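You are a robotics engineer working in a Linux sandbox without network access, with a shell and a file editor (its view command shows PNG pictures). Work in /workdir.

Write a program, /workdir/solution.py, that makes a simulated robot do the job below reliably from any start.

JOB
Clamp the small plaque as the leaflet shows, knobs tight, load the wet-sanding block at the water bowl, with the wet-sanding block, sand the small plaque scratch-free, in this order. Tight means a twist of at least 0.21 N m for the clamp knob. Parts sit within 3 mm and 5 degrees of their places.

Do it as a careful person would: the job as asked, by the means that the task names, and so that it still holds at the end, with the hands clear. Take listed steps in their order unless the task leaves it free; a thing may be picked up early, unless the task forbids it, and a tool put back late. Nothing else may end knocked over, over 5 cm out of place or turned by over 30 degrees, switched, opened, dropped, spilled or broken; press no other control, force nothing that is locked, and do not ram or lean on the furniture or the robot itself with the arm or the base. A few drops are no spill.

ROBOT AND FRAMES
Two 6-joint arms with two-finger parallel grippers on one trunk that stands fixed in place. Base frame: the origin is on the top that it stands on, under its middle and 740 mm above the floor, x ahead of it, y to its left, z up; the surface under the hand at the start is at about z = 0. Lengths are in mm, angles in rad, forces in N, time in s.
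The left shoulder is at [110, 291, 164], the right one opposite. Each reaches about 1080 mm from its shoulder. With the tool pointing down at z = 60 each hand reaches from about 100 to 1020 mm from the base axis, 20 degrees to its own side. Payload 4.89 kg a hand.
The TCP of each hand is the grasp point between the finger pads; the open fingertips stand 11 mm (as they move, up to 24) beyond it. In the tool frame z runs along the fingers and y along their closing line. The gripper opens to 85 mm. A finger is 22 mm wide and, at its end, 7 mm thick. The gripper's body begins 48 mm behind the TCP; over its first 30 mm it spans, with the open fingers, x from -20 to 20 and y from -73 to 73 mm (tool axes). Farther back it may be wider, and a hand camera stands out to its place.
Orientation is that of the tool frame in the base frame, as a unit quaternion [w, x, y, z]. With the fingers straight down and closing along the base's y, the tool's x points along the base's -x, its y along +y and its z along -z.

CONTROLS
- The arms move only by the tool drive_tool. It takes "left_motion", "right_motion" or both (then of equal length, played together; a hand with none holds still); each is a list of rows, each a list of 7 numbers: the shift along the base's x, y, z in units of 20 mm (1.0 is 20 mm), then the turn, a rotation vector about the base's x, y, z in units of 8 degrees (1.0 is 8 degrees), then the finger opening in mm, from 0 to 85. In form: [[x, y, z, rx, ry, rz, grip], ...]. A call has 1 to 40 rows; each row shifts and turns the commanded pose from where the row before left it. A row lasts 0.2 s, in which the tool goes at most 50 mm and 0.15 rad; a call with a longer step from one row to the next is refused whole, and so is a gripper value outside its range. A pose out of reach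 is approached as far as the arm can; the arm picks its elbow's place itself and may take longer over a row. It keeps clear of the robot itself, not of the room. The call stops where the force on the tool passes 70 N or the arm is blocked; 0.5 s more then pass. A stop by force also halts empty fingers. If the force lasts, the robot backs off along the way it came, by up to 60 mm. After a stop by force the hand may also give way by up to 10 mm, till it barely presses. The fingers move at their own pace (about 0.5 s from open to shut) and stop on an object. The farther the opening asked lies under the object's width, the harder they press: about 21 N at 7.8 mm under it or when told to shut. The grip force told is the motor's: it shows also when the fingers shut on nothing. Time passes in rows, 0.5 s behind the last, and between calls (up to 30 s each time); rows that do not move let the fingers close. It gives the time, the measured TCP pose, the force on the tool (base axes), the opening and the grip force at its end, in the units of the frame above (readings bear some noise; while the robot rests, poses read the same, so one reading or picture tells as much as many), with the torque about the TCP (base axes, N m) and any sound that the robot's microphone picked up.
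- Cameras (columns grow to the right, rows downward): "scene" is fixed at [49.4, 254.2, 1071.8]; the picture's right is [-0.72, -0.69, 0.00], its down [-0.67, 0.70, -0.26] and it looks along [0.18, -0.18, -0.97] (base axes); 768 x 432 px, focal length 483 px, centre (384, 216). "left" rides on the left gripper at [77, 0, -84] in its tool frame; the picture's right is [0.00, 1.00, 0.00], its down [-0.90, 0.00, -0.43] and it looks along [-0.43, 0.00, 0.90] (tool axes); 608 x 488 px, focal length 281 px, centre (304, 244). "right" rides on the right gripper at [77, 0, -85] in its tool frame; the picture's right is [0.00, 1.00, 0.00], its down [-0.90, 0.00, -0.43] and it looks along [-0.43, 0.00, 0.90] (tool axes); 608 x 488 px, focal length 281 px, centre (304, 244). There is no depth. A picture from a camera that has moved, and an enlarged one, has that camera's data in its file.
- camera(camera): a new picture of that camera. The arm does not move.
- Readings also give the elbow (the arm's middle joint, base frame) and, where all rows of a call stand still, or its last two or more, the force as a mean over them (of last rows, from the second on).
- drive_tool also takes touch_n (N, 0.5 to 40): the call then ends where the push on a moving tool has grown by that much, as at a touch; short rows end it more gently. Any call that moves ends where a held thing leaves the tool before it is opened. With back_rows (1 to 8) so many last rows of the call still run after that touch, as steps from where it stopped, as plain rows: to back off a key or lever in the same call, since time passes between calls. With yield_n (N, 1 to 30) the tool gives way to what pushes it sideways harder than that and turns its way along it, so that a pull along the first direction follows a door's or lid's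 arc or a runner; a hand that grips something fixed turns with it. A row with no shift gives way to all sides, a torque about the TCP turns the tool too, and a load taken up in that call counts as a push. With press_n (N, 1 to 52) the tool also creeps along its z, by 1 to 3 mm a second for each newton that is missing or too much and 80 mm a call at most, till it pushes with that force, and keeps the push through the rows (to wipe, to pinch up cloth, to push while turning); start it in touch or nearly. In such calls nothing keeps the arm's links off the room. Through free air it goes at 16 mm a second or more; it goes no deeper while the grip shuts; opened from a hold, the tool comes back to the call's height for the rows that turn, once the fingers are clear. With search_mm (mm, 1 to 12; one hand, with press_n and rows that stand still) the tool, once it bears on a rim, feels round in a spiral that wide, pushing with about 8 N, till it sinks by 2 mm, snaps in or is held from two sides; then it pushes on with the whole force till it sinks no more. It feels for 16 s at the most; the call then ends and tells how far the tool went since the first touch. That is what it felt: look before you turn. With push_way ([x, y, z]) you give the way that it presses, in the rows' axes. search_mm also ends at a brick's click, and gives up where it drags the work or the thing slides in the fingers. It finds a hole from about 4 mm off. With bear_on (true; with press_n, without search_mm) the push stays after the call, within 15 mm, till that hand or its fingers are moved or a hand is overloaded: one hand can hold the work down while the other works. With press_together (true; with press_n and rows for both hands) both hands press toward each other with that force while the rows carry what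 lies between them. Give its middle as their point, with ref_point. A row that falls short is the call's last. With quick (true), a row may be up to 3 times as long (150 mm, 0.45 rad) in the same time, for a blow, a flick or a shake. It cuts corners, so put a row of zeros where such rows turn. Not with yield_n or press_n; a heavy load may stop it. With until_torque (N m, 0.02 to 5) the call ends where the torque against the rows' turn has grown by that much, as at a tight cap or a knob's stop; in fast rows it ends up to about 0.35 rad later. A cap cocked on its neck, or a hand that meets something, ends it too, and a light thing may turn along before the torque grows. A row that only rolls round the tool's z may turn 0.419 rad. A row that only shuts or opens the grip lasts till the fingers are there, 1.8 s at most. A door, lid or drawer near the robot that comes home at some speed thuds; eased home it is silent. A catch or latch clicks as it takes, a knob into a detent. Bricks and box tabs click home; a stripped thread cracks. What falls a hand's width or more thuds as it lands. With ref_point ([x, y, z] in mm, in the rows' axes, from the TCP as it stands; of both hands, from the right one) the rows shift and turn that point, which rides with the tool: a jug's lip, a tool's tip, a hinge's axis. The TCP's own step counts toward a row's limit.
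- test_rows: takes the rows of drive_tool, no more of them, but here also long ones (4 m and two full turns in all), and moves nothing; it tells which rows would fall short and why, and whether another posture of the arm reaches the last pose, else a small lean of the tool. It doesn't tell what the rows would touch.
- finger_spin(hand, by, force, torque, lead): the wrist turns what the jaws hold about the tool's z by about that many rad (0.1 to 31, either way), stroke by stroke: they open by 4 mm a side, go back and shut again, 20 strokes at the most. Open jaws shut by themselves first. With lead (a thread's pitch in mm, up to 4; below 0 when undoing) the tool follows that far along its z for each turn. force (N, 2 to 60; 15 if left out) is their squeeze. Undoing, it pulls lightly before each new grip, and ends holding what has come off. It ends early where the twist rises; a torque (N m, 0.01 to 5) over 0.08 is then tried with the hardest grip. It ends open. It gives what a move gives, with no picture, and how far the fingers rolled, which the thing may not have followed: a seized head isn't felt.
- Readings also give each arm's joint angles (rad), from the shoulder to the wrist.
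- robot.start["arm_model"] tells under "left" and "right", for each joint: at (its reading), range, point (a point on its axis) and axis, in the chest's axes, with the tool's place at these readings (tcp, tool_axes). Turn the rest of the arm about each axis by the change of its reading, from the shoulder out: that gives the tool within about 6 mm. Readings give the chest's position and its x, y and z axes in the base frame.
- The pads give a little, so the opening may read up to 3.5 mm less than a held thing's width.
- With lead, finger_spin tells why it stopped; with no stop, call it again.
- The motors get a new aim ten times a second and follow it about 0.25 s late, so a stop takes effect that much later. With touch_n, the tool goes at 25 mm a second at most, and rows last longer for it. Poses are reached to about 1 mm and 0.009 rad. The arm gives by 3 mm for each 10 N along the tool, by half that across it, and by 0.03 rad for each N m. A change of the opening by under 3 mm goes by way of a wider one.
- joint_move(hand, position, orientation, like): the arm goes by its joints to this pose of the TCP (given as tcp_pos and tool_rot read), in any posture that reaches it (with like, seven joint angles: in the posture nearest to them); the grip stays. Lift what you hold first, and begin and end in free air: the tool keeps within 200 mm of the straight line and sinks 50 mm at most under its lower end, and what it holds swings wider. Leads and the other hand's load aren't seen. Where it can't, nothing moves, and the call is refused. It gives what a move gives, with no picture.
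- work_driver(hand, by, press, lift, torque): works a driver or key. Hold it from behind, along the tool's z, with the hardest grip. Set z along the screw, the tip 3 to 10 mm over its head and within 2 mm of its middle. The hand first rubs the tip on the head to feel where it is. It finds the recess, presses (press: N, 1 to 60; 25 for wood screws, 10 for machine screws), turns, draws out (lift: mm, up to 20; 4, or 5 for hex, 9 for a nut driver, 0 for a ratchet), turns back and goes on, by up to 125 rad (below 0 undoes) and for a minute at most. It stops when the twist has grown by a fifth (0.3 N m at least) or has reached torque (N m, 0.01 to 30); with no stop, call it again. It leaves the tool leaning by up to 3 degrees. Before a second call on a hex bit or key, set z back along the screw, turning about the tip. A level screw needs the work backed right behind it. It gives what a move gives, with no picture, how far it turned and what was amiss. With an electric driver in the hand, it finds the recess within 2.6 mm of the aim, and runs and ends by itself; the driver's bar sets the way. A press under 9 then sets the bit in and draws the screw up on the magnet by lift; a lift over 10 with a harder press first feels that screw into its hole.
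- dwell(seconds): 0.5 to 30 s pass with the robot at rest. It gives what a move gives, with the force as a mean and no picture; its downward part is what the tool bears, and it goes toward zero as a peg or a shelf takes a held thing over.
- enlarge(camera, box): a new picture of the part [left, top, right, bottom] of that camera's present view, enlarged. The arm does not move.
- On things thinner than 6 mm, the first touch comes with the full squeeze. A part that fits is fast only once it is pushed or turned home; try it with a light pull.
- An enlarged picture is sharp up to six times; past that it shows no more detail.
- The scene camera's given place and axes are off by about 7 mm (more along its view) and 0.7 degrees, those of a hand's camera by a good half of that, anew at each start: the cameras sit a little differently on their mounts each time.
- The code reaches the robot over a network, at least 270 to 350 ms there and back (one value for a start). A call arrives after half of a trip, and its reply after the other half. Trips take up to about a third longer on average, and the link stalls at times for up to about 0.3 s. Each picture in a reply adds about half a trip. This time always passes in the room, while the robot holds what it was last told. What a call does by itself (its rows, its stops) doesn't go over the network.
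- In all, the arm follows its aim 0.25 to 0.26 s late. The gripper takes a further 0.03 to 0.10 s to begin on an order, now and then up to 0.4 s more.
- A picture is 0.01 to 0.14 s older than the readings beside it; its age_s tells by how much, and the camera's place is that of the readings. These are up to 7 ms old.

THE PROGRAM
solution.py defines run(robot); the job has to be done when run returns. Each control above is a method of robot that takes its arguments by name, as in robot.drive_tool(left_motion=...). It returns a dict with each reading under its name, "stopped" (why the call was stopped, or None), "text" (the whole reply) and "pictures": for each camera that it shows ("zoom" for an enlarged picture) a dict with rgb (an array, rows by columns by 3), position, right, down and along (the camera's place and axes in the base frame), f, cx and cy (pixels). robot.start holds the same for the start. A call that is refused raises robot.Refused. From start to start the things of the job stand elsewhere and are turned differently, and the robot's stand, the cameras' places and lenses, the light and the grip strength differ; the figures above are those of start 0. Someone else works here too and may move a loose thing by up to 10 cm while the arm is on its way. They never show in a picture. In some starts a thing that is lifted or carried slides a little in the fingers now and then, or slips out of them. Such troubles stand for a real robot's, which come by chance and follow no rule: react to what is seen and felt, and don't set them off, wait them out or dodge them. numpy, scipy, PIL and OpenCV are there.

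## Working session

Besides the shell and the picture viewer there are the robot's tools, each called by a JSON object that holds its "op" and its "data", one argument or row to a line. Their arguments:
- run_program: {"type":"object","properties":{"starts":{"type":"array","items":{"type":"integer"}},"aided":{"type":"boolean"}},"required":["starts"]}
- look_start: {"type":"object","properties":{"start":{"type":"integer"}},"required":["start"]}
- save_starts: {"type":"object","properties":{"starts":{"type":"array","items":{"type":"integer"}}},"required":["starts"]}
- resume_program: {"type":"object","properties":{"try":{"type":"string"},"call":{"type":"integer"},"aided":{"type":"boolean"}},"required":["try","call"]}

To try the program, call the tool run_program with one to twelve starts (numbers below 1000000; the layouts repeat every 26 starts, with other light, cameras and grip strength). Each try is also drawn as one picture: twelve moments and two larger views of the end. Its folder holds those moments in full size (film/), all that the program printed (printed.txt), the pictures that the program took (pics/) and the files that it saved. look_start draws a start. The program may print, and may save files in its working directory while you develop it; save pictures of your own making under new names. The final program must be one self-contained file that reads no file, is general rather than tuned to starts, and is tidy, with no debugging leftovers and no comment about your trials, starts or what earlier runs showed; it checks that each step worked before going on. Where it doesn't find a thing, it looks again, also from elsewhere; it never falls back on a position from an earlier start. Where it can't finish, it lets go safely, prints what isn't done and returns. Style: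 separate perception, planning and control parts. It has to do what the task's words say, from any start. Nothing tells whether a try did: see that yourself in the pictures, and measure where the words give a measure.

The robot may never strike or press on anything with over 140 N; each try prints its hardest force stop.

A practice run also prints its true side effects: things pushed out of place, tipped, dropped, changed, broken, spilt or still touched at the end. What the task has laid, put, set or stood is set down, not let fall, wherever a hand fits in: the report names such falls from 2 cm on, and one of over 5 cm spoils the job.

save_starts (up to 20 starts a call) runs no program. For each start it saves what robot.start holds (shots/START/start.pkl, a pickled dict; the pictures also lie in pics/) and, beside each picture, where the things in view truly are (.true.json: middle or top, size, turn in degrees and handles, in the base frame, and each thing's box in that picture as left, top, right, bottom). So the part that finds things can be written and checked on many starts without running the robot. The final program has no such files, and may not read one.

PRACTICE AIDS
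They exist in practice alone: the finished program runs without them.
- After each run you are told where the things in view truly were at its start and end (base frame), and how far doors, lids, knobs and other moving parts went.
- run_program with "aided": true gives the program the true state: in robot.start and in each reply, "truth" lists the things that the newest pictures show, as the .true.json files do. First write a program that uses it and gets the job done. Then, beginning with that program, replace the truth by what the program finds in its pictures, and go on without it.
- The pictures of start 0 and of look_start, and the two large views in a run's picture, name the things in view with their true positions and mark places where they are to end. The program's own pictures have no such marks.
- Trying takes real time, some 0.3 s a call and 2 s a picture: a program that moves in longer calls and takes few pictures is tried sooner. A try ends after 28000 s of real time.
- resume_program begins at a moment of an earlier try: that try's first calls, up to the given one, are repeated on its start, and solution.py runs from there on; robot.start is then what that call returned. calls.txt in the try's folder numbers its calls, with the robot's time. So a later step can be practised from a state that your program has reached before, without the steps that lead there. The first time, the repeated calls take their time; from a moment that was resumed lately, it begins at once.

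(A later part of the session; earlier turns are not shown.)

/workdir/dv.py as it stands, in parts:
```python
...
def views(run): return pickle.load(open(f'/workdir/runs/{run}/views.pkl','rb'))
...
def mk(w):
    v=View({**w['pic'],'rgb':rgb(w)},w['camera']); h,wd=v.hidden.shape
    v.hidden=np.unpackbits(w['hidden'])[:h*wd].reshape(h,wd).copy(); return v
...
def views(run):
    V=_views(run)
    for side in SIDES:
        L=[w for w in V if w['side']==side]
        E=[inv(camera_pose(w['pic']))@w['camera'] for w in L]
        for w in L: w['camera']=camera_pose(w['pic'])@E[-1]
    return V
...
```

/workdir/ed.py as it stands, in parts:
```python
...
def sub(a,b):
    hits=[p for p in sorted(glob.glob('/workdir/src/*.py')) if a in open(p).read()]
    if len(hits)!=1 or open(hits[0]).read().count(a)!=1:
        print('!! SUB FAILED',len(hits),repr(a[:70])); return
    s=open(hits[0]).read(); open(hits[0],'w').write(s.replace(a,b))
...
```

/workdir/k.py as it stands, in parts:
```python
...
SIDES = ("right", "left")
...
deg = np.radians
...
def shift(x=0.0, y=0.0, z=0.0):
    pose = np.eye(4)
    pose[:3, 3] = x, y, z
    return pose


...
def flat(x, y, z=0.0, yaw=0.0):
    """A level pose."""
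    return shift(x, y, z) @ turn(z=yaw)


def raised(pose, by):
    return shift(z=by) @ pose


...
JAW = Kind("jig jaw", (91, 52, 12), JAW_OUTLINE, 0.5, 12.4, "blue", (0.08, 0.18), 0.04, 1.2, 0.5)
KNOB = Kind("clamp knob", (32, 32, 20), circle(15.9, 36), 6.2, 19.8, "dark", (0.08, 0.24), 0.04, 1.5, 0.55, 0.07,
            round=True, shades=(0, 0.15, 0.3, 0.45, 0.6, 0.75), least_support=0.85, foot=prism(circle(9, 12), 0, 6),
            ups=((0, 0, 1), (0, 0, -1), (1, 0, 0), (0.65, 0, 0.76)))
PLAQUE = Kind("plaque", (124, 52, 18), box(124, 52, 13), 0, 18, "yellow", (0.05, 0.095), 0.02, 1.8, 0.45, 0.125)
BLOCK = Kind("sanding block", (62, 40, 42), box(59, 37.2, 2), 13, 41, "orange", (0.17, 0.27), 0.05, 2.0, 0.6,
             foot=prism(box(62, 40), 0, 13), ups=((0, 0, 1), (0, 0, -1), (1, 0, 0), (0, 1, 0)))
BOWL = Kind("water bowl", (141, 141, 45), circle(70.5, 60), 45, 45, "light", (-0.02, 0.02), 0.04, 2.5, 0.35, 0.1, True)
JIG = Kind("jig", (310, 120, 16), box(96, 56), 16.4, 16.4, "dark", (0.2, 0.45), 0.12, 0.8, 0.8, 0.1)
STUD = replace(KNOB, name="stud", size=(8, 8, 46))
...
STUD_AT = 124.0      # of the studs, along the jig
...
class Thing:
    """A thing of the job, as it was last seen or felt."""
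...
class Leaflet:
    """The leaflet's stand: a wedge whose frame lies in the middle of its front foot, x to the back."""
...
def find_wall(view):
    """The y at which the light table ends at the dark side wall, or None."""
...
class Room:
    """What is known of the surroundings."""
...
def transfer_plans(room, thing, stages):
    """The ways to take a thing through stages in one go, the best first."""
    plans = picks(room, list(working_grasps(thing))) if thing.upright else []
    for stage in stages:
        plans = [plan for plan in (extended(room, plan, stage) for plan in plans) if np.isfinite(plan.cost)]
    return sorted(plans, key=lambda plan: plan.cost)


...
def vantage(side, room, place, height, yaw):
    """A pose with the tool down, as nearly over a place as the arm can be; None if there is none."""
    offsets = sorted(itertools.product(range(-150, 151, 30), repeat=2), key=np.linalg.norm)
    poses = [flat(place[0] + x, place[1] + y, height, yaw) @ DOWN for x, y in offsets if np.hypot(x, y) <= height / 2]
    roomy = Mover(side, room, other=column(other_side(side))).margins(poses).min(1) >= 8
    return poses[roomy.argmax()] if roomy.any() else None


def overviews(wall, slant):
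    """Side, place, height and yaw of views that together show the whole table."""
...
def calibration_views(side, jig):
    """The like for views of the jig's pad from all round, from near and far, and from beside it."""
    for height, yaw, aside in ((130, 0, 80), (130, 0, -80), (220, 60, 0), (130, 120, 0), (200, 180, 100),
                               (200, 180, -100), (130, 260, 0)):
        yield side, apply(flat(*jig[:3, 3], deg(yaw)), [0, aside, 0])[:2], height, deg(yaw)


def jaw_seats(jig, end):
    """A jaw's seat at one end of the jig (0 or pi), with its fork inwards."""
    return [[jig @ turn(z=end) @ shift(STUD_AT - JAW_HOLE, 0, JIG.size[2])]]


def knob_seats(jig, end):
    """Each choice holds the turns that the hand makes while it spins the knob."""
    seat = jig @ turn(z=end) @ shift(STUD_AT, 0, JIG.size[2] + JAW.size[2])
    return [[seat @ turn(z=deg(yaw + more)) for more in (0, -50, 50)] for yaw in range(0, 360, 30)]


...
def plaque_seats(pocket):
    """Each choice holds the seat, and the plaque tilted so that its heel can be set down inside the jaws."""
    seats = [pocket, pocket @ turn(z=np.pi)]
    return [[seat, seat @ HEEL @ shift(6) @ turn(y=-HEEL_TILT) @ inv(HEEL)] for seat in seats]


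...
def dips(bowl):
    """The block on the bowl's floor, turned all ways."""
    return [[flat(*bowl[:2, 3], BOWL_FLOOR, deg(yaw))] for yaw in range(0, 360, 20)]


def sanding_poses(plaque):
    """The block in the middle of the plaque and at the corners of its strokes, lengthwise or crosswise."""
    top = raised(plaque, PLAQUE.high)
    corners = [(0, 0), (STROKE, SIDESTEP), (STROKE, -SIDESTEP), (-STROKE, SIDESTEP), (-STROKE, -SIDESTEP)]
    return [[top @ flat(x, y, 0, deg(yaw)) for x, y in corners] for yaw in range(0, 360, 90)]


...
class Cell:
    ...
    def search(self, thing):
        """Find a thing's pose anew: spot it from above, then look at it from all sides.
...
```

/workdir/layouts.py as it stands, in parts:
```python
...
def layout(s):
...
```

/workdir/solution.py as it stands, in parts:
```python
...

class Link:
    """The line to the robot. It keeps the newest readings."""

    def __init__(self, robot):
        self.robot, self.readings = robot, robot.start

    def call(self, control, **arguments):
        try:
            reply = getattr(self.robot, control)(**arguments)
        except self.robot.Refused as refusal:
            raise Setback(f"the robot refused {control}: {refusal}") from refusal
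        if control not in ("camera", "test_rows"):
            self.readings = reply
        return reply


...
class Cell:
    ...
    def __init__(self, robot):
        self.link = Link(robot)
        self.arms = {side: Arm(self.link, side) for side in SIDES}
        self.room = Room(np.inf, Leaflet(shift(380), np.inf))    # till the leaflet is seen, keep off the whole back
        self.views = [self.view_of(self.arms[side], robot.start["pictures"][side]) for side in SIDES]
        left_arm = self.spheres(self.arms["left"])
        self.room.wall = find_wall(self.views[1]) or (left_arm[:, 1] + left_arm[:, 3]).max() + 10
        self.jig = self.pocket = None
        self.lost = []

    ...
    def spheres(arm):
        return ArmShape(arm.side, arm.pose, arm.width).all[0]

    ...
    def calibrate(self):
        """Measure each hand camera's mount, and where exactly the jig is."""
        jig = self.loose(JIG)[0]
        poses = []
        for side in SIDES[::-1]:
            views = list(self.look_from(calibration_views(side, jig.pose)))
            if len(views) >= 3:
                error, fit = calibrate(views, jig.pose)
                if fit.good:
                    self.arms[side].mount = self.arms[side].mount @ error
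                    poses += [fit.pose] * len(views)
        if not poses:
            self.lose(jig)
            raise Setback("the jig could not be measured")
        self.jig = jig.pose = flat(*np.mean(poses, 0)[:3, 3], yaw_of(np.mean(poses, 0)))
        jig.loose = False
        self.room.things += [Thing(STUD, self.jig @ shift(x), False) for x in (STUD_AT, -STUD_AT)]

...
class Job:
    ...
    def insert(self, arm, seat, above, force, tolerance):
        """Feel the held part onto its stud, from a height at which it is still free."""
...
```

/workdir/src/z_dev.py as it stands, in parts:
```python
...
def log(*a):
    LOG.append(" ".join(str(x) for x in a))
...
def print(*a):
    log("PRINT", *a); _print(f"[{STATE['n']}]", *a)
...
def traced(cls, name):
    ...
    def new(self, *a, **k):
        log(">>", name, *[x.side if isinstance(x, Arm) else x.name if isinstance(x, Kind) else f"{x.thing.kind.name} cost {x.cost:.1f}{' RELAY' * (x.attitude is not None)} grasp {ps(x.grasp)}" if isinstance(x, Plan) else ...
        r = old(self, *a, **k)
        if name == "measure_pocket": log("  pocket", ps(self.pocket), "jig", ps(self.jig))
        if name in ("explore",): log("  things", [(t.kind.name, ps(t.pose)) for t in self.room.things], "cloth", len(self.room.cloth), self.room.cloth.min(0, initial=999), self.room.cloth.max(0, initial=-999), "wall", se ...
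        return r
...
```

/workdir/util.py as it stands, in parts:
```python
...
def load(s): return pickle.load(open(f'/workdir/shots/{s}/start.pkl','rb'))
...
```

```bash
cd /workdir; cat src/e_plan.py; cat t39.py | head -60; head -30 layouts.py; ls shots | tr '\n' ' '
```

```text
CARRY_HEIGHT = 72.0    # of a carried thing's underside: over the studs, the bowl and all else on the table
LOOK_HEIGHT = 90.0     # of the hand over its grasp while it looks
HEEL = shift(-PLAQUE.size[0] / 2)    # the lower edge of the plaque's end that goes in first
HEEL_TILT = deg(8)
STROKE, SIDESTEP = 47.0, 9.0    # of the block from the plaque's middle, along and across it
FINGERTIP_HEIGHT = {JAW: 1.8, KNOB: 7.7, PLAQUE: 4.0, BLOCK: 17.0}
PLACES = {JAW: (JAW_HOLE,), KNOB: (0,), PLAQUE: (0, 18, -18), BLOCK: (0,)}    # of the grasp along a thing
SHIFTING_PLACES = {JAW: (0, 15, -15, 30, -30), KNOB: (0,), PLAQUE: (0, 20, -20, 40, -40), BLOCK: (0,)}
SHIFTING_LEANS = (0, 12, -12, 24, -24, 34, -34)                                # of the tool, in degrees
LEANS = {JAW: (0, 12, -12, 22, -22), KNOB: (0,), PLAQUE: SHIFTING_LEANS[:5], BLOCK: SHIFTING_LEANS}
QUARTER_COST = 8.0     # of each quarter turn by which a fallen thing still has to be righted


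def other_side(side):
    return SIDES[1 - SIDES.index(side)]


@functools.cache
def column(side):
    """The spheres of an arm that stay where they are, however it moves."""
    return ArmShape(side, flat(*ARM_FOOT[side][:2] + [400, 0], 300) @ DOWN).trunk[0, :5]


def load_spheres(kind, hold):
    """Spheres in the tool frame that cover a held thing."""
    length, width, height = kind.size
    radius = min(height, width) / 2
    centres = [(x, y, height / 2) for x in np.linspace(-1, 1, 5) * (length / 2 - radius)
               for y in (radius - width / 2, width / 2 - radius)]
    return np.column_stack([apply(hold, centres), np.full(len(centres), radius)])


def drawn_back(tool, by):
    """A tool pose drawn back upwards, along the planes of its fingers."""
    return shift(*(by * unit(UP - tool[2, 1] * tool[:3, 1]))) @ tool


def grip_width(kind, grasp):
    """The width of a thing between the fingers, for a tool pose in the thing's frame."""
    return kind.size[int(np.abs(grasp[:3, 1]).argmax())] - 1.0


def opening_for(kind, grasp):
    return min(grip_width(kind, grasp) + 19, 85.0)


@dataclass
class Plan:
    """How one arm takes a thing and where it goes with it."""
    thing: Thing
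    grasp: np.ndarray             # the tool's pose in the thing's frame
    cost: float
    attitude: np.ndarray = None   # in which the thing is set down again, if it is only being shifted
    side: str = None
    poses: list = None            # the tool's poses on the way
    place: np.ndarray = None      # where the thing goes first
    dragging: bool = False        # the shut fingers draw it along by its top


def working_grasps(thing):
    """The grasps that suit an upright thing's work. A jaw is held at the hole that goes over the stud."""
    kind = thing.kind
    for place, yaw, lean in itertools.product(PLACES[kind], range(0, 360, 30 if kind.round else 180), LEANS[kind]):
        height = FINGERTIP_HEIGHT[kind] + 11 * abs(np.sin(deg(lean)))
        tips = flat(place, 0, height, deg(yaw)) @ turn(y=deg(lean)) @ DOWN
        grasp = tips @ shift(z=-fingertip_reach(grip_width(kind, tips)))
        yield Plan(thing, grasp, (lean / 24) ** 2 + (place != PLACES[kind][0]))


def rightings(thing):
    """Lines along which the fingers can close on a thing as it lies, each with a direction that can end up on top.

    Both are in the thing's frame. A thing is turned by a quarter at most; one that is upside down takes two goes.
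    """
    kind, up = thing.kind, thing.pose[2, :3]
    lines = list(np.eye(3))
    if kind.round:
        lines = prism(circle(1, 12), 0, 0)[:6] if abs(up[2]) > 0.96 else [unit(np.cross(up, UP)), UP]
    for across in lines:
        if abs(across @ up) < 0.75 and np.abs(across) @ kind.size < 70:
            tops = [UP, -UP, np.cross(across, UP), np.cross(UP, across)]
            if across[2] == 1:
                tops = [unit(up * [1, 1, 0])] if kind.round else [*np.eye(3)[:2], *-np.eye(3)[:2]]
            for top in tops:
                if top @ up > -0.3 and top[2] > up[2] - 0.3:
                    yield from ((across, top), (-across, top))


def shifting_grasps(thing):
    """The grasps by which a thing can be set down elsewhere, and on the way be brought nearer to upright."""
    kind = thing.kind
    for (across, top), lean in itertools.product(rightings(thing), SHIFTING_LEANS):
        slope = across @ thing.pose[2, :3]
        ups = np.array([unit(thing.pose[2, :3] - slope * across), top])
        along = apply(turn(*(across * deg(lean))), -unit(ups.sum(0)))
        leans = np.arccos(np.clip(-ups @ along, -1, 1))
        if leans.max() > deg(58):
            continue
        floors = ((kind.hull - kind.middle) @ ups.T).min(0)
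        heights = np.maximum(floors + 2 + 11 * np.sin(leans) + 8 * abs(slope), -6)
        tips = kind.middle + np.linalg.lstsq(ups, heights, rcond=0.2)[0]
        for place in SHIFTING_PLACES[kind]:
            grasp = np.eye(4)
            grasp[:3] = np.column_stack([np.cross(across, along), across, along, tips + [place, 0, 0]])
            cost = (lean / 24) ** 2 + abs(place) / 18 + (slope / 0.4) ** 2 + QUARTER_COST * (1 - top[2])
            yield Plan(thing, grasp @ shift(z=-fingertip_reach(grip_width(kind, grasp))), cost, kind.resting(top))


def centred(kind, hold):
    """A thing's pose in the tool frame once the closing fingers have centred it and turned it square."""
    across = hold[:3, np.abs(hold[1, :3]).argmax()]
    across = across * np.sign(across[1])
    if kind.round and abs(hold[1, 2]) < 0.7:
        across = unit([0, 1, 0] - hold[1, 2] * hold[:3, 2])
    middle = apply(hold, kind.middle)
    return shift(middle[0], 0, middle[2]) @ turn(*np.cross(across, [0, 1, 0])) @ shift(*-middle) @ hold


def carried(kind, pose):
    """A pose lifted to where things are carried."""
    return raised(pose, max(CARRY_HEIGHT - kind.lowest(pose), 40.0))


def strain(margins):
    """The costs of sets of poses from their margins (sets x poses x limits): they grow as room gets scarce."""
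    least = margins.min(1)
    want = np.clip(1 - least / [40, 20, 25, 35, 30, 8, 10], 0, None)
    return np.where(least.min(1) < 0, np.inf, want ** 2 @ [2, 2, 4, 14, 2, 2, 2])


def empty_mover(side, room, thing, grasp):
    """An arm about to take a thing, with the other arm out of its way."""
    off_table = thing.pose[2, 3] > 3 if thing.upright else thing.kind.lowest(thing.pose) > 3
    ignore = [t for t in room.things if t is thing or off_table and t.kind is JIG]
    return Mover(side, room, opening_for(thing.kind, grasp), None, column(other_side(side)), ignore)


def picks(room, plans):
    """Those of some plans for which a hand can get at the thing, with that hand, the best first."""
    found = []
    for side, plan in itertools.product(SIDES, plans):
        poses = [drawn_back(plan.thing.pose @ plan.grasp, by) for by in (0, LOOK_HEIGHT / 2, LOOK_HEIGHT)]
        cost = plan.cost + 0.3 * (side == "left") + 2 * room.tries_at(side, poses[0])
        mover = empty_mover(side, room, plan.thing, plan.grasp)
        cost += strain(mover.margins(poses)[None])[0]
        if np.isfinite(cost) and not room.pinches_cloth(poses[0], mover.opening):
            found.append(replace(plan, side=side, poses=poses, cost=cost))
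    return sorted(found, key=lambda plan: plan.cost)


def best_choice(room, side, thing, grasp, stage, before):
    """The best of a stage's choices for a held thing: its cost, the choice itself and the tool's poses for it.

    A stage is a list of choices; a choice is a list of the thing's poses, the main one first.
    """
    kind = thing.kind
    on_jig = kind.lowest(stage[0][0]) > 10
    loaded = Mover(side, room, grip_width(kind, grasp), load_spheres(kind, inv(grasp)), column(other_side(side)),
                   [t for t in room.things if t is thing or on_jig and not t.loose])
    ways = [[pose @ grasp for pose in (*choice, carried(kind, choice[0]))] for choice in stage]
    costs = strain(loaded.margins(ways).reshape(len(ways), len(ways[0]), -1))
    costs += [0.1 * angle(way[0], before) for way in ways]
    best = int(costs.argmin())
    return costs[best], stage[best], ways[best]


def extended(room, plan, stage):
    """A plan with a further stage."""
    cost, choice, poses = best_choice(room, plan.side, plan.thing, plan.grasp, stage, plan.poses[-1])
    return replace(plan, cost=plan.cost + cost, poses=plan.poses + poses,
                   place=choice[0] if plan.place is None else plan.place)


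def transfer_plans(room, thing, stages):
    """The ways to take a thing through stages in one go, the best first."""
    plans = picks(room, list(working_grasps(thing))) if thing.upright else []
    for stage in stages:
        plans = [plan for plan in (extended(room, plan, stage) for plan in plans) if np.isfinite(plan.cost)]
    return sorted(plans, key=lambda plan: plan.cost)


def free_spots(room, views, thing, near):
    """Places on the bare table, well apart, with room for a thing and the fingers, the nearest to near first.

    Each is given as poses turned all ways.
    """
    half = thing.kind.size[0] / 2 + 12
    places = np.array([(x, y, 10.0) for x in range(100, 560, 20) for y in range(-340, int(room.wall), 20)])
    discs = np.column_stack([places, np.full(len(places), max(half + 8, 62))])[:, None]
    clear = np.min([room.thing_gap(discs, (thing,)), room.fixture_gap(discs),
                    sphere_gap(discs, np.concatenate([POLE, *map(column, SIDES)])) - 30], axis=0) > 0
    given = []
    for place in sorted(places[clear, :2], key=lambda place: np.hypot(*(place - near[:2]))):
        if all(np.hypot(*(place - other)) > 55 for other in given) and bare_table(views, flat(*place), 0.8 * half):
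            given.append(place)
            yield [flat(*place, 0, deg(yaw)) for yaw in range(0, 360, 45)]


def outlook(room, thing, pose, stages):
    """The cost of the next move with a thing, were it set down in a pose."""
    moved = Thing(thing.kind, pose)
    later = replace(room, things=[moved if t is thing else t for t in room.things])
    plans = transfer_plans(later, moved, stages) if moved.upright else picks(later, list(shifting_grasps(moved)))
    return plans[0].cost if plans else np.inf


def relay_plans(room, views, thing, stages):
    """The ways to set a thing down somewhere else, from where it is easier to go on."""
    lifts = picks(room, list(shifting_grasps(thing)))
    lifts = [plan for side in SIDES for plan in [plan for plan in lifts if plan.side == side][:8]]
    plans = []
    for spots in itertools.islice(free_spots(room, views, thing, thing.middle), 12 * bool(lifts)):
        moves = [extended(room, plan, [[spot @ plan.attitude]]) for plan in lifts for spot in spots]
        for plan in sorted(moves, key=lambda plan: plan.cost)[:4]:
            if np.isfinite(plan.cost):
                plans.append(replace(plan, cost=plan.cost + 1 + outlook(room, thing, plan.place, stages)))
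        plans = [plan for plan in plans if np.isfinite(plan.cost)]
        if len(plans) >= 12:
            break
    return plans


def clear_drags(room, thing):
    """Poses to which a thing can be slid over the table without running into anything."""
    body, fixed = load_spheres(thing.kind, thing.pose), np.concatenate([POLE, *map(column, SIDES)])
    under = [t for t in room.things if t is thing or t.kind is JIG and t.distance(thing.middle * [1, 1, 0]) < 0]
    for way in np.concatenate([circle(length, 12) for length in (35, 80)]):
        spheres = body + np.linspace(0, 1, 8)[:, None, None] * [*way, 0, 0]
        gaps = np.array([room.thing_gap(spheres, under), room.fixture_gap(spheres), sphere_gap(spheres, fixed)])
        if (gaps >= np.minimum(gaps[:, :1] - 0.5, 4)).all() and spheres[-1, :, 0].min() > min(body[:, 0].min(), 40):
            yield shift(*way) @ thing.pose


def drag_plans(room, thing, stages):
    """The ways to draw a thing that cannot be gripped where it lies to where it can."""
    top = shift(*thing.middle[:2], thing.corners()[:, 2].max())
    touches = [(top @ turn(z=deg(yaw)) @ turn(y=deg(lean)) @ DOWN @ shift(z=-fingertip_reach(0)), (lean / 24) ** 2)
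               for yaw in range(0, 360, 30) for lean in SHIFTING_LEANS]
    plans = []
    for place in clear_drags(room, thing):
        ahead = min(outlook(room, thing, place, stages), 25) - distance(place, thing.pose) / 80
        for side in SIDES:
            ways = [[tool, raised(tool, LOOK_HEIGHT), place @ inv(thing.pose) @ tool] for tool, _ in touches]
            mover = Mover(side, room, 0.0, None, column(other_side(side)), (thing,))
            costs = strain(mover.margins(ways).reshape(len(ways), 3, -1)) + [cost for _, cost in touches]
            best = ways[costs.argmin()]
            plans.append(Plan(thing, inv(thing.pose) @ best[0], ahead + costs.min(), None, side, best, place, True))
    return [plan for plan in plans if np.isfinite(plan.cost)]


def best_plan(room, views, things, stages):
    """The best way to get one of some things through stages, or towards that; None if there is none."""
    plans = [plan for thing in things for plan in transfer_plans(room, thing, stages)]
    if all(plan.cost > 5 for plan in plans):
        plans += [plan for thing in things for plan in relay_plans(room, views, thing, stages)]
    if all(plan.thing.fumbles >= 5 for plan in plans):
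        plans = [plan for thing in things for plan in drag_plans(room, thing, stages)] or plans
    return min(plans, key=lambda plan: plan.cost + distance(plan.thing.pose, plan.place) / 400, default=None)


@functools.cache
def resting_poses(side):
    """Poses all round an arm's foot, high over the table, in which it can wait."""
    foot, poses = ARM_FOOT[side], []
    azimuths, reaches, heights = range(-45, 106, 15), (70, 130, 200, 300, 400), (340, 440, 560, 680)
    for azimuth, ahead, height in itertools.product(azimuths, reaches, heights):
        heading = -HAND[side] * deg(azimuth)
        poses.append(flat(*foot[:2], height, heading) @ shift(ahead, HAND[side] * WRIST_OFFSET) @ DOWN)
    return np.array(poses)


def parking_poses(idle, now, spheres):
    """Poses in which an idle arm keeps out of the spheres, the best first. It may be where it is now."""
    poses = np.concatenate([[now], resting_poses(idle.side)])
    own = idle.margins(poses)[:, [0, 1, 2, 4]].min(1)
    body = idle.shape(poses).all[:, 5:]
    gap = np.array([sphere_gap(each, spheres) if spare >= 0 else -np.inf for each, spare in zip(body, own)])
    way = np.linalg.norm(poses[:, :3, 3] - now[:3, 3], axis=1)
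    merit = np.minimum(gap, 60) + np.minimum(own, 20) - 0.02 * way - 0.02 * poses[:, 2, 3] + 8 * (way == 0)
    return [poses[k] for k in np.argsort(-merit) if gap[k] > 15]


def vantage(side, room, place, height, yaw):
    """A pose with the tool down, as nearly over a place as the arm can be; None if there is none."""
    offsets = sorted(itertools.product(range(-150, 151, 30), repeat=2), key=np.linalg.norm)
    poses = [flat(place[0] + x, place[1] + y, height, yaw) @ DOWN for x, y in offsets if np.hypot(x, y) <= height / 2]
    roomy = Mover(side, room, other=column(other_side(side))).margins(poses).min(1) >= 8
    return poses[roomy.argmax()] if roomy.any() else None


def overviews(wall, slant):
    """Side, place, height and yaw of views that together show the whole table."""
    middle = wall - 520
    views = [("left", 330, wall - 200, 0), ("left", 330, wall - 200, 165), ("right", 330, middle, 0),
             ("right", 300, middle - 130, 0), ("right", 330, middle - 180, 170), ("right", 330, middle + 20, 170),
             ("right", 160, middle - 20, 90)]
    return [(side, (x, y), 380, deg(yaw + slant)) for side, x, y, yaw in views]


def closer_views(wall, near):
    """The like for a search that begins near a place and goes on over the whole table."""
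    places = [near] + sorted(itertools.product((160, 400), np.arange(wall - 140, wall - 900, -180)),
                             key=lambda place: np.hypot(*(place - near)))
    for place, yaw in itertools.product(places, (0, 150, 260)):
        yield ("right" if place[1] < 380 else "left"), place, 260, deg(yaw)


def views_round(place):
    """The like for slanting views of a place from all sides."""
    for side, yaw in itertools.product(SIDES[::1 if place[1] < 380 else -1], deg([0, 120, 240, 180, 60, 300])):
        yield side, apply(flat(*place, yaw), [-65, 0, 0])[:2], 120, yaw


def calibration_views(side, jig):
    """The like for views of the jig's pad from all round, from near and far, and from beside it."""
    for height, yaw, aside in ((130, 0, 80), (130, 0, -80), (220, 60, 0), (130, 120, 0), (200, 180, 100),
                               (200, 180, -100), (130, 260, 0)):
        yield side, apply(flat(*jig[:3, 3], deg(yaw)), [0, aside, 0])[:2], height, deg(yaw)


def jaw_seats(jig, end):
    """A jaw's seat at one end of the jig (0 or pi), with its fork inwards."""
    return [[jig @ turn(z=end) @ shift(STUD_AT - JAW_HOLE, 0, JIG.size[2])]]


def knob_seats(jig, end):
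    """Each choice holds the turns that the hand makes while it spins the knob."""
    seat = jig @ turn(z=end) @ shift(STUD_AT, 0, JIG.size[2] + JAW.size[2])
    return [[seat @ turn(z=deg(yaw + more)) for more in (0, -50, 50)] for yaw in range(0, 360, 30)]


def spinning_pose(seat, tool):
    """The pose nearest to a tool's in which the fingers are round a knob that rests on the top of its thread."""
    height = THREAD_LENGTH + FINGERTIP_HEIGHT[KNOB] + fingertip_reach(KNOB.size[0])
    return raised(flat(*seat[:3, 3], yaw_and_tilt(tool)[0]), height) @ DOWN


def pocket_between(jaws):
    """The frame on the jig's pad in the middle between two jaws' forks, x from one to the other."""
    one, two = (apply(jaw.pose, [JAW_FORK, 0, 0]) for jaw in jaws)
    return flat(*(one + two)[:2] / 2, JIG.high, np.arctan2(one[1] - two[1], one[0] - two[0]))


def plaque_seats(pocket):
    """Each choice holds the seat, and the plaque tilted so that its heel can be set down inside the jaws."""
    seats = [pocket, pocket @ turn(z=np.pi)]
    return [[seat, seat @ HEEL @ shift(6) @ turn(y=-HEEL_TILT) @ inv(HEEL)] for seat in seats]


def bedding_path(seat, now):
    """The plaque's poses as it is levelled with its heel pushed home, and is rocked sideways till it drops in."""
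    home = seat @ shift(*(inv(seat) @ now @ HEEL)[:3, 3] - [3.2, 0, 0]) @ inv(HEEL)
    rocking = [home @ shift(y=2.5 * np.sin(phase)) for phase in np.linspace(0, 2 * np.pi, 16)]
    return line(now, home, 1.0) + rocking + line(home, home @ shift(2.2), 0.7)


def dips(bowl):
    """The block on the bowl's floor, turned all ways."""
    return [[flat(*bowl[:2, 3], BOWL_FLOOR, deg(yaw))] for yaw in range(0, 360, 20)]


def sanding_poses(plaque):
    """The block in the middle of the plaque and at the corners of its strokes, lengthwise or crosswise."""
    top = raised(plaque, PLAQUE.high)
    corners = [(0, 0), (STROKE, SIDESTEP), (STROKE, -SIDESTEP), (-STROKE, SIDESTEP), (-STROKE, -SIDESTEP)]
    return [[top @ flat(x, y, 0, deg(yaw)) for x, y in corners] for yaw in range(0, 360, 90)]


def sanding_path(plaque, middle, laps):
    """The tool's poses as the block goes up and down the plaque, from its middle and back to it."""
    lap = [(STROKE, SIDESTEP), (-STROKE, SIDESTEP), (-STROKE, -SIDESTEP), (STROKE, -SIDESTEP),
           (-STROKE, 0), (STROKE, 0)]
    stops = [plaque @ shift(x, y) @ inv(plaque) @ middle for x, y in [(0, 0), *laps * lap, (0, 0)]]
    return [pose for a, b in zip(stops, stops[1:]) for pose in line(a, b, 10)]
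import sys,glob,cv2,numpy as np
from util import pic,proj,mont
run=sys.argv[1]; c=np.array([float(a) for a in sys.argv[2:4]])
F=sorted(glob.glob(run+'/pics/*.png'),key=lambda f:int(f.split('/')[-1].split('_')[0]))
for f in F[-int(sys.argv[4]):]:
    if 'scene' in f: continue
    p=pic(f); a,d=p['along'],p['down']; tcp=p['position']-77*(-0.43*a-0.90*d)+84.5*(0.90*a-0.43*d)
    print(f.split('/')[-1],tcp.round(0),end='; ')
from k import *
from util import load,truth
import pickle,glob
NAMES={'jig jaw':JAW,'clamp knob':KNOB,'small plaque':PLAQUE,'wet-sanding block':BLOCK,'water bowl':BOWL}
SH={8:50,10:100,20:100,7:200,13:200,25:200,11:300,24:300}; XS={12:-50,15:-100}
def layout(s):
    T=truth(s)
    for f in glob.glob(f'runs/016_start{s}/views.pkl'):
        T=list({(t['name'],*t['centre']):t for t in T+[t for w in pickle.load(open(f,'rb')) for t in w['truth']]}.values())
    sh=SH.get(s,0)
    things=[Thing(NAMES[t['name']],flat(*t['centre'][:2],0,deg(t.get('yaw',0)))) for t in T if t['name'] in NAMES]
    L=[t for t in T if 'leaflet' in t['name']]
    c,y=(L[0]['centre'],deg(L[0]['yaw']+90)) if L else ((600,150+sh),0)
    lf=Leaflet(flat(c[0],c[1],0,y)@shift(-96),10)
    jig=flat(293+XS.get(s,0),105+sh,0,deg(90))
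    return Room(556+sh,lf,things+[Thing(JIG,jig,False)]),jig
0 1 10 11 12 13 14 15 16 17 18 19 2 20 21 22 23 24 25 3 4 5 6 7 8 9 
```

```bash
cd /workdir; cat > t41.py <<'E'
from layouts import *
from multiprocessing import Pool
def one(s):
    out=[]
    for off in (0,-15,-24):
        room,jig=layout(s); room.wall+=off
        room.things+= [Thing(STUD, jig @ shift(x), False) for x in (STUD_AT, -STUD_AT)]
        bowl=[t for t in room.things if t.kind is BOWL]
        row=[]
        for kind,stages in ((JAW,[jaw_seats(jig,0)]),(JAW,[jaw_seats(jig,np.pi)]),(KNOB,[knob_seats(jig,0)]),(KNOB,[knob_seats(jig,np.pi)]),(PLAQUE,[plaque_seats(raised(jig,JIG.high))]),(BLOCK,[dips(bowl[0].pose),sanding_poses(raised(jig,JIG.high))] if bowl else None)):
            if stages is None: row.append('  ?  '); continue
            c=[min([(p.cost,p.side[0]) for p in transfer_plans(room,t,stages)],default=(np.inf,'-')) for t in room.things if t.kind is kind]
            row.append('/'.join(f'{a:.1f}{b}' for a,b in c))
        n=sum(vantage(sd,room,pl,h,y) is not None for sd,pl,h,y in overviews(room.wall-off,0))
        m=[sum(vantage(sd,room,pl,h,y) is not None for sd,pl,h,y in calibration_views(side,jig)) for side in SIDES]
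        out.append(f'{s:2d} {off:4d} '+' '.join(row)+f' views {n} {m}')
    return '\n'.join(out)
if __name__=='__main__':
    with Pool(6) as p:
        for r in p.map(one,range(26)): print(r)
E
time python t41.py
```

```text
 0    0        ?   views 7 [7, 7]
 0  -15        ?   views 7 [7, 7]
 0  -24        ?   views 7 [7, 7]
 1    0        ?   views 7 [7, 7]
 1  -15        ?   views 7 [7, 7]
 1  -24        ?   views 7 [7, 7]
 2    0        ?   views 7 [7, 7]
 2  -15        ?   views 7 [7, 7]
 2  -24        ?   views 7 [7, 7]
 3    0        ?   views 7 [7, 7]
 3  -15        ?   views 7 [7, 7]
 3  -24        ?   views 7 [7, 7]
 4    0        ?   views 7 [7, 7]
 4  -15        ?   views 7 [7, 7]
 4  -24        ?   views 7 [7, 7]
 5    0        ?   views 7 [7, 7]
 5  -15        ?   views 7 [7, 7]
 5  -24        ?   views 7 [7, 7]
 6    0        ?   views 7 [7, 7]
 6  -15        ?   views 7 [7, 7]
 6  -24        ?   views 7 [7, 7]
 7    0        ?   views 7 [7, 7]
 7  -15        ?   views 7 [7, 7]
 7  -24        ?   views 7 [7, 7]
 8    0        ?   views 7 [7, 7]
 8  -15        ?   views 7 [7, 7]
 8  -24        ?   views 7 [7, 7]
 9    0        ?   views 7 [7, 7]
 9  -15        ?   views 7 [7, 7]
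 9  -24        ?   views 7 [7, 7]
10    0        ?   views 7 [7, 7]
10  -15        ?   views 7 [7, 7]
10  -24        ?   views 7 [7, 7]
11    0        ?   views 7 [7, 7]
11  -15        ?   views 7 [7, 7]
11  -24        ?   views 7 [7, 7]
12    0        ?   views 7 [7, 7]
12  -15        ?   views 7 [7, 7]
12  -24        ?   views 7 [7, 7]
13    0        ?   views 7 [7, 7]
13  -15        ?   views 7 [7, 7]
13  -24        ?   views 7 [7, 7]
14    0        ?   views 7 [7, 7]
14  -15        ?   views 7 [7, 7]
14  -24        ?   views 7 [7, 7]
15    0        ?   views 7 [7, 7]
15  -15        ?   views 7 [7, 6]
15  -24        ?   views 7 [7, 6]
16    0        ?   views 7 [7, 7]
16  -15        ?   views 7 [7, 7]
16  -24        ?   views 7 [7, 7]
17    0        ?   views 7 [7, 7]
17  -15        ?   views 7 [7, 7]
17  -24        ?   views 7 [7, 7]
18    0        ?   views 7 [7, 7]
18  -15        ?   views 7 [7, 7]
18  -24        ?   views 7 [7, 7]
19    0        ?   views 7 [7, 7]
19  -15        ?   views 7 [7, 7]
19  -24        ?   views 7 [7, 7]
20    0        ?   views 7 [7, 7]
20  -15        ?   views 7 [7, 7]
20  -24        ?   views 7 [7, 7]
21    0        ?   views 7 [7, 7]
21  -15        ?   views 7 [7, 7]
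21  -24        ?   views 7 [7, 7]
22    0        ?   views 7 [7, 7]
22  -15        ?   views 7 [7, 7]
22  -24        ?   views 7 [7, 7]
23    0        ?   views 7 [7, 7]
23  -15        ?   views 7 [7, 7]
23  -24        ?   views 7 [7, 7]
24    0        ?   views 7 [7, 7]
24  -15        ?   views 7 [7, 7]
24  -24        ?   views 7 [7, 7]
25    0        ?   views 7 [7, 7]
25  -15        ?   views 7 [7, 7]
25  -24        ?   views 7 [7, 7]
real	0m18.013s
user	0m28.137s
sys	0m4.545s
```

```bash
cd /workdir; cat > t41.py <<'E'
from k import *
import glob,re,ast
from multiprocessing import Pool
K={k.name:k for k in (JIG,JAW,KNOB,PLAQUE,BLOCK,BOWL)}
SH={8:50,10:100,20:100,7:200,13:200,25:200,11:300,24:300}
def pose(s):
    a=[float(x) for x in re.findall(r'-?[\d.]+',s)]; return flat(a[0],a[1],0,deg(a[3]))
L={}
for f in sorted(glob.glob('runs/*/log.txt')):
    s=int(re.search(r'start(\d+)',f)[1])%26
    m=re.search(r"  things (\[.*\)'\)\]).* wall ([\d.]+) leaflet (\(\S*\)) ([\d.]+)",open(f).read())
    if m and len(ast.literal_eval(m[1]))==8: L[s]=(ast.literal_eval(m[1]),m[3],float(m[4]))
def one(s):
    out=[]
    for off in (5,-10,-18):
        T,lf,d=L[s]
        room=Room(550+SH.get(s,0)+off,Leaflet(pose(lf),d),things=[Thing(K[n],pose(p),n!='jig') for n,p in T])
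        jig=room.things[0].pose
        room.things+= [Thing(STUD, jig @ shift(x), False) for x in (STUD_AT, -STUD_AT)]
        bowl=[t for t in room.things if t.kind is BOWL]
        row=[]
        for kind,stages in ((JAW,[jaw_seats(jig,0)]),(JAW,[jaw_seats(jig,np.pi)]),(KNOB,[knob_seats(jig,0)]),(KNOB,[knob_seats(jig,np.pi)]),(PLAQUE,[plaque_seats(raised(jig,JIG.high))]),(BLOCK,[dips(bowl[0].pose),sanding_poses(raised(jig,JIG.high))])):
            c=[min([(p.cost,p.side[0]) for p in transfer_plans(room,t,stages)],default=(np.inf,'-')) for t in room.things if t.kind is kind]
            row.append('/'.join(f'{a:.1f}{b}' for a,b in c))
        out.append(' '.join(row))
    return f'{s:2d} '+('same  '+out[0] if len(set(out))==1 else '\n   '.join(out))
if __name__=='__main__':
    with Pool(6) as p:
        for r in p.map(one,sorted(L)): print(r)
E
time python t41.py
```

```text
 0 0.0r/0.2r 0.3r/0.2r 0.0r/0.0r 0.0r/0.0r 0.1r 1.2r
   0.0r/0.2r 0.3r/0.2r 0.0r/0.0r 0.0r/0.0r 0.1r 1.9r
   0.0r/0.2r 0.3r/0.2r 0.0r/0.0r 0.0r/0.0r 0.1r 2.7r
 1 0.2r/0.3r 0.1r/0.0r 0.0r/0.0r 0.0r/0.0r 0.2r 0.9r
   0.2r/0.3r 0.1r/0.0r 0.0r/0.0r 0.0r/0.0r 0.2r 1.8r
   0.2r/0.3r 0.1r/0.0r 0.0r/0.0r 0.0r/0.0r 0.2r 2.8r
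 2 same  0.2r/0.2r 0.1r/0.2r 0.1r/0.0r 0.1r/0.0r 0.0r 0.2r
 3 same  0.1r/0.2r 0.2r/0.5r 0.0r/0.0r 0.0r/0.0r 0.9r 0.4r
 4 0.1r/0.1r 0.3r/0.2r 0.0r/0.0r 0.0r/0.0r inf- 0.9r
   0.1r/0.1r 0.3r/0.2r 0.0r/0.0r 0.0r/0.0r inf- 0.9r
   0.1r/0.1r 0.3r/0.2r 0.0r/0.0r 0.0r/0.0r inf- 1.0r
 5 same  0.0r/0.3r 0.3r/0.2r 0.0r/0.0r 0.0r/0.0r 0.1r 0.3r
 6 same  0.2r/0.3r 0.1r/0.0r 0.0r/0.0r 0.0r/0.0r 4.0r 0.5r
 7 0.5r/0.4r 0.1r/0.2r 0.6r/0.6r 0.0r/0.0r 0.7l 1.0l
   0.5r/0.4r 0.1r/0.2r 0.6r/0.6r 0.0r/0.0r 0.7l 1.9l
   0.5r/0.4r 0.1r/0.2r 0.6r/0.6r 0.0r/0.0r 0.7l 1.9l
 8 same  0.2r/0.2r 0.1r/0.2r 0.0r/0.0r 0.0r/0.0r 2.9r 0.5r
 9 same  0.0r/0.3r 0.3r/0.0r 0.0r/0.0r 0.0r/0.0r 0.2r 0.4r
10 0.0r/0.1r 0.3r/0.3r 0.0r/0.0r 0.0r/0.0r 0.5r 0.6l
   0.0r/0.1r 0.3r/0.3r 0.0r/0.0r 0.0r/0.0r 0.5r 0.8l
   0.0r/0.1r 0.3r/0.3r 0.0r/0.0r 0.0r/0.0r 0.5r 1.3l
11 same  0.7l/1.6l 0.1r/0.1r 0.6l/1.3l 0.1r/0.8r 1.8l 0.7l
12 0.1r/0.5r 0.3r/0.3r 0.0r/0.0r 0.0r/0.0r 0.2r 0.3r
   0.1r/0.5r 0.3r/0.3r 0.0r/0.0r 0.0r/0.0r 0.2r 0.6r
   0.1r/0.5r 0.3r/0.3r 0.0r/0.0r 0.0r/0.0r 0.2r 1.1r
13 0.3r/0.4r 0.3r/0.1r 0.9r/0.8r 0.1r/0.0r 0.7l 1.6l
   0.3r/0.4r 0.3r/0.1r 0.9r/0.8r 0.1r/0.0r 0.7l 2.0l
   0.3r/0.4r 0.3r/0.1r 0.9r/0.8r 0.1r/0.0r 0.7l 2.4l
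14 same  0.0r/0.2r 0.3r/0.1r 0.0r/0.0r 0.0r/0.0r 0.1r 0.4r
15 same  0.5r/0.4r 0.4r/0.3r 0.0r/0.0r 0.0r/0.0r 8.8r 0.4r
16 0.2r/0.3r 0.1r/0.1r 0.0r/0.0r 0.0r/0.0r 0.1r 1.3r
   0.2r/0.3r 0.1r/0.1r 0.0r/0.0r 0.0r/0.0r 0.1r 2.5r
   0.2r/0.3r 0.1r/0.1r 0.0r/0.0r 0.0r/0.0r 0.1r inf-
17 0.1r/0.5r 0.2r/0.4r 0.0r/0.0r 0.0r/0.0r 0.3r 1.2r
   0.1r/0.5r 0.2r/0.4r 0.0r/0.0r 0.0r/0.0r 0.3r 1.2r
   0.1r/0.5r 0.2r/0.4r 0.0r/0.0r 0.0r/0.0r 0.3r 1.4r
18 same  0.1r/0.2r 0.2r/0.1r 0.0r/0.0r 0.0r/0.0r 0.1r 0.4r
19 same  0.3r/0.3r 0.0r/0.1r 0.0r/0.0r 0.0r/0.0r 0.1r 0.4r
20 0.2r/0.1r 0.1r/0.4r 0.2r/0.0r 0.2r/0.0r 0.2r 0.6l
   0.2r/0.1r 0.1r/0.4r 0.2r/0.0r 0.2r/0.0r 0.2r 0.9l
   0.2r/0.1r 0.1r/0.4r 0.2r/0.0r 0.2r/0.0r 0.2r 1.4l
21 0.3r/0.3r 0.1r/0.0r 0.0r/0.0r 0.0r/0.0r 0.1r 0.8r
   0.3r/0.3r 0.1r/0.0r 0.0r/0.0r 0.0r/0.0r 0.1r 0.8r
   0.3r/0.3r 0.1r/0.0r 0.0r/0.0r 0.0r/0.0r 0.1r 1.1r
22 same  0.2r/0.3r 0.1r/0.0r 0.1r/0.0r 0.1r/0.0r 2.5r 0.3r
23 same  0.3r/0.3r 0.0r/0.1r 0.0r/0.0r 0.0r/0.0r 0.1r 0.3r
24 0.7l/1.5r 0.2r/0.1r 0.4l/0.4l 0.0r/0.3l 2.2l 0.9l
   0.7l/1.5r 0.2r/0.1r 0.4l/0.4l 0.0r/0.3l 2.2l 0.9l
   0.7l/1.5r 0.2r/0.1r 0.4l/0.4l 0.0r/0.3l 2.2l 1.1l
25 same  0.5r/0.3r 0.0r/0.2r 0.4r/0.3r 0.2r/0.0r 0.8l 1.2l
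real	2m29.816s
user	4m9.890s
sys	0m32.776s
```

```bash
cd /workdir; grep -n "^class View" -A75 src/b_percept.py; cat dv.py | head -30
```

```text
17:class View:
18-    """A picture with its camera's pose, balanced so that the table is about 1 in each colour."""
19-
20-    def __init__(self, picture, camera):
21-        self.camera = camera
22-        self.focal = float(picture["f"])
23-        self.centre = np.array([picture["cx"], picture["cy"]], float) - 0.5
24-        rgb = np.asarray(picture["rgb"], np.float32)[..., :3]
25-        self.rgb = cv2.GaussianBlur(rgb, (0, 0), 0.7) / table_colour(rgb)
26-        self.hidden, self.ruled_out = np.zeros((2, *rgb.shape[:2]), np.uint8)
27-
28-    @functools.cached_property
29-    def features(self):
30-        grey = np.clip(150 * (self.rgb.mean(2) + 0.1), 0, 255).astype(np.uint8)
31-        spots, marks = cv2.SIFT_create(contrastThreshold=0.015).detectAndCompute(grey, 1 - self.hidden)
32-        return np.array([spot.pt for spot in spots]).reshape(-1, 2), marks
33-
34-    def pixels(self, local):
35-        """The pixels of points that are given in the camera's frame."""
36-        return self.centre + self.focal * local[..., :2] / np.maximum(local[..., 2:], 1.0)
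37-
38-    def project(self, points):
39-        return self.pixels(apply(inv(self.camera), points))
40-
41-    def rays(self, pixels):
42-        local = np.concatenate([(pixels - self.centre) / self.focal, np.ones((len(pixels), 1))], 1)
43-        return unit(local @ self.camera[:3, :3].T)
44-
45-    def sample(self, layer, pixels, skip=0):
46-        """A layer's values at a grid of pixels; NaN outside the picture, where it is hidden and in the mask skip."""
47-        u, v = (np.clip(pixels[..., k], -9, 9999).astype(np.float32) for k in (0, 1))
48-        values = LAYERS[layer](*np.moveaxis(cv2.remap(self.rgb, u, v, cv2.INTER_LINEAR), -1, 0))
49-        values[cv2.remap(self.hidden | skip, u, v, cv2.INTER_NEAREST, borderValue=1) > 0] = np.nan
50-        return values
51-
52-    def plan(self, layer, xs, ys, z, frame=np.eye(4), skip=0):
53-        """A layer as it would look from straight above, on a level at height z; rows run along y."""
54-        x, y = np.meshgrid(xs, ys)
55-        return self.sample(layer, self.project(apply(frame, np.stack([x, y, np.full_like(x, z)], -1))), skip)
56-
57-    def paint(self, mask, points):
58-        """Fill the picture of a convex body in a mask."""
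59-        local = apply(inv(self.camera), points)
60-        pairs = [(a, b) for a in local[local[:, 2] >= 10] for b in local[local[:, 2] < 10]]
61-        cuts = [a + (b - a) * (10 - a[2]) / (b[2] - a[2]) for a, b in pairs]
62-        local = np.array([*local[local[:, 2] >= 10], *cuts])
63-        if len(local) > 2:
64-            corners = np.clip(self.pixels(local), -2e4, 2e4).round().astype(np.int32)
65-            cv2.fillConvexPoly(mask, cv2.convexHull(corners), 1)
66-
67-    def hide(self, points):
68-        """Mark a body that stands in front of the things."""
69-        self.paint(self.hidden, points)
70-
71-    def rule_out(self, points):
72-        """Mark a body in whose picture no thing is to be looked for."""
73-        self.paint(self.ruled_out, points)
74-
75-    def hide_spheres(self, spheres):
76-        for *centre, radius in spheres:
77-            sight = unit(centre - self.camera[:3, 3])
78-            side = unit(np.cross(sight, [0.3, 0.5, 0.8]))
79-            self.hide(centre + circle(1.08 * radius, 12) @ np.array([side, np.cross(sight, side)]))
80-
81-
82-def camera_pose(picture):
83-    pose = np.eye(4)
84-    axes = np.array([picture[key] for key in ("right", "down", "along")], float).T
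85-    pose[:3, :3] = Rotation.from_matrix(axes).as_matrix()
86-    pose[:3, 3] = picture["position"]
87-    return pose
88-
89-
90-def table_colour(rgb):
91-    """The colour of the plain, light surfaces that fill most of a picture."""
92-    pixels = rgb[::4, ::4].reshape(-1, 3) + 1
from k import *
import pickle,glob,sys
from util import mont
np.set_printoptions(precision=2,suppress=True,linewidth=200)
def views(run): return pickle.load(open(f'/workdir/runs/{run}/views.pkl','rb'))
def rgb(w): return cv2.imdecode(w['png'],1)[...,::-1]
def mk(w):
    v=View({**w['pic'],'rgb':rgb(w)},w['camera']); h,wd=v.hidden.shape
    v.hidden=np.unpackbits(w['hidden'])[:h*wd].reshape(h,wd).copy(); return v
KINDS={k.name.split()[-1]:k for k in (JAW,KNOB,PLAQUE,BLOCK,BOWL)}
def truths(w,kind):
    out=[]
    for t in w['truth'] or []:
        if t['name'].split()[-1]==kind.name.split()[-1]:
            out.append(flat(*t['centre'],deg(t.get('yaw',0)))@shift(z=-{JAW:6,KNOB:10,PLAQUE:9,BLOCK:21,BOWL:22}[kind]))
    return out
def draw(w,items=(),mask=True,layer=None,rng=None):
    v=mk(w); im=rgb(w)[...,::-1].copy()
    if layer:
        L=LAYERS[layer](*np.moveaxis(v.rgb,-1,0)); im=cv2.cvtColor((np.clip((L-rng[0])/(rng[1]-rng[0]),0,1)*255).astype('uint8'),cv2.COLOR_GRAY2BGR)
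    if mask:
        c,_=cv2.findContours(v.hidden,cv2.RETR_LIST,cv2.CHAIN_APPROX_NONE); cv2.drawContours(im,c,-1,(0,0,255),1)
    for kind,pose in items:
        for p in v.project(apply(pose,kind.silhouette(apply(inv(pose),v.camera[:3,3]))[0])): 
            if np.abs(p).max()<2000: cv2.circle(im,(int(round(p[0])),int(round(p[1]))),1,(0,255,0),-1)
    cv2.putText(im,f"{w['n']} {w['by']}",(5,18),0,.6,(0,255,255),2)
    return im
_views=views
def views(run):
    V=_views(run)
```

```bash
cd /workdir; cat > t42.py <<'E'
from dv import *
import re
from multiprocessing import Pool
SH={8:50,10:100,20:100,7:200,13:200,25:200,11:300,24:300}
def one(f):
    run=f.split('/')[1]; s=int(run.split('start')[1])
    V=pickle.load(open(f,'rb'))
    Lf=[w for w in V if w['side']=='left']
    if len(Lf)<6: return None
    mount=Lf[-1]['mount']
    # the last left view may predate the calibration
    cal=not np.allclose(mount,Lf[0]['mount'])
    out=[]
    for w in Lf[:3]:
        a=find_wall(mk(w)); v=mk(w); v.camera=w['tool']@mount; b=find_wall(v)
        out+= [np.nan if x is None else x-SH.get(s%26,0) for x in (a,b)]
    return run,cal,np.array(out)
if __name__=='__main__':
    F=[f for f in sorted(glob.glob('runs/*/views.pkl')) if int(f[5:8])>=22]
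    with Pool(4) as p: R=[r for r in p.map(one,F) if r]
    A=np.array([r[2] for r in R if r[1]])
    print(len(R),len(A))
    for n,f in (('mean',np.nanmean),('sd',np.nanstd),('min',np.nanmin),('max',np.nanmax)): print(n,f(A,0))
    print(np.isnan(A).sum(0))
    for r in R:
        if '300022' in r[0]: print(r)
E
time python t42.py
```

```text
67 34
mean [556.07 557.21 557.08 557.52 559.24 558.28]
sd [3.6  0.96 4.76 1.09 3.81 1.02]
min [547.   555.37 548.76 554.67 547.85 556.66]
max [565.1  560.01 566.13 559.2  565.08 561.09]
[0 0 0 0 0 0]
('026_start300022', True, array([565.1 , 557.84, 566.13, 556.88, 552.85, 558.38]))
real	0m16.250s
user	0m26.084s
sys	0m3.284s
```

```bash
cd /workdir; cat ed.py; cat > e9.py <<'E'
import sys; sys.path.insert(0,'/workdir')
from ed import *
sub('''        left_arm = self.spheres(self.arms["left"])
        self.room.wall = find_wall(self.views[1]) or (left_arm[:, 1] + left_arm[:, 3]).max() + 10
''','''        left_arm = self.spheres(self.arms["left"])
        self.room.wall = (find_wall(self.views[1]) or (left_arm[:, 1] + left_arm[:, 3]).max() + 18) - WALL_DOUBT
''')
sub('''class Link:
    """The line to the robot.''','''WALL_DOUBT = 8.0    # of the side wall's place, till the camera that sees it is calibrated


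class Link:
    """The line to the robot.''')
sub('''        """Measure each hand camera's mount, and where exactly the jig is."""''','''        """Measure each hand camera's mount, and where exactly the jig and the wall are."""''')
sub('''                    poses += [fit.pose] * len(views)
''','''                    poses += [fit.pose] * len(views)
                    if side == "left":
                        self.views[1].camera = self.views[1].camera @ error
                        self.room.wall = find_wall(self.views[1]) or self.room.wall
''')
E
python e9.py; grep -n "SIDES =" src/*.py; cat mk.sh; sed -i 's/if name == "measure_pocket": log("  pocket", ps(self.pocket), "jig", ps(self.jig))/if name == "measure_pocket": log("  pocket", ps(self.pocket), "jig", ps(self.jig), "wall now", self.room.wall)/' src/z_dev.py; sh mk.sh; grep -n "WALL_DOUBT" solution.py
```

```text
import glob
def sub(a,b):
    hits=[p for p in sorted(glob.glob('/workdir/src/*.py')) if a in open(p).read()]
    if len(hits)!=1 or open(hits[0]).read().count(a)!=1:
        print('!! SUB FAILED',len(hits),repr(a[:70])); return
    s=open(hits[0]).read(); open(hits[0],'w').write(s.replace(a,b))
def between(a,b,new):
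    """replace from the start of a up to (not including) b"""
    hits=[p for p in sorted(glob.glob('/workdir/src/*.py')) if a in open(p).read()]
    if len(hits)!=1: print('!! BETWEEN FAILED',len(hits),repr(a[:70])); return
    s=open(hits[0]).read(); i=s.index(a); j=s.index(b,i+1) if b else len(s)
    open(hits[0],'w').write(s[:i]+new+s[j:])
src/a_geometry.py:19:SIDES = ("right", "left")
cat src/a_geometry.py src/a2_things.py src/b_percept.py src/c_arm.py src/d_route.py src/e_plan.py src/f_control.py src/g_job.py > k.py
if [ "$1" = final ]; then cp k.py solution.py; else cat k.py src/z_dev.py > solution.py; fi
python -c "import solution"
1313:WALL_DOUBT = 8.0    # of the side wall's place, till the camera that sees it is calibrated
1430:        self.room.wall = (find_wall(self.views[1]) or (left_arm[:, 1] + left_arm[:, 3]).max() + 18) - WALL_DOUBT
```

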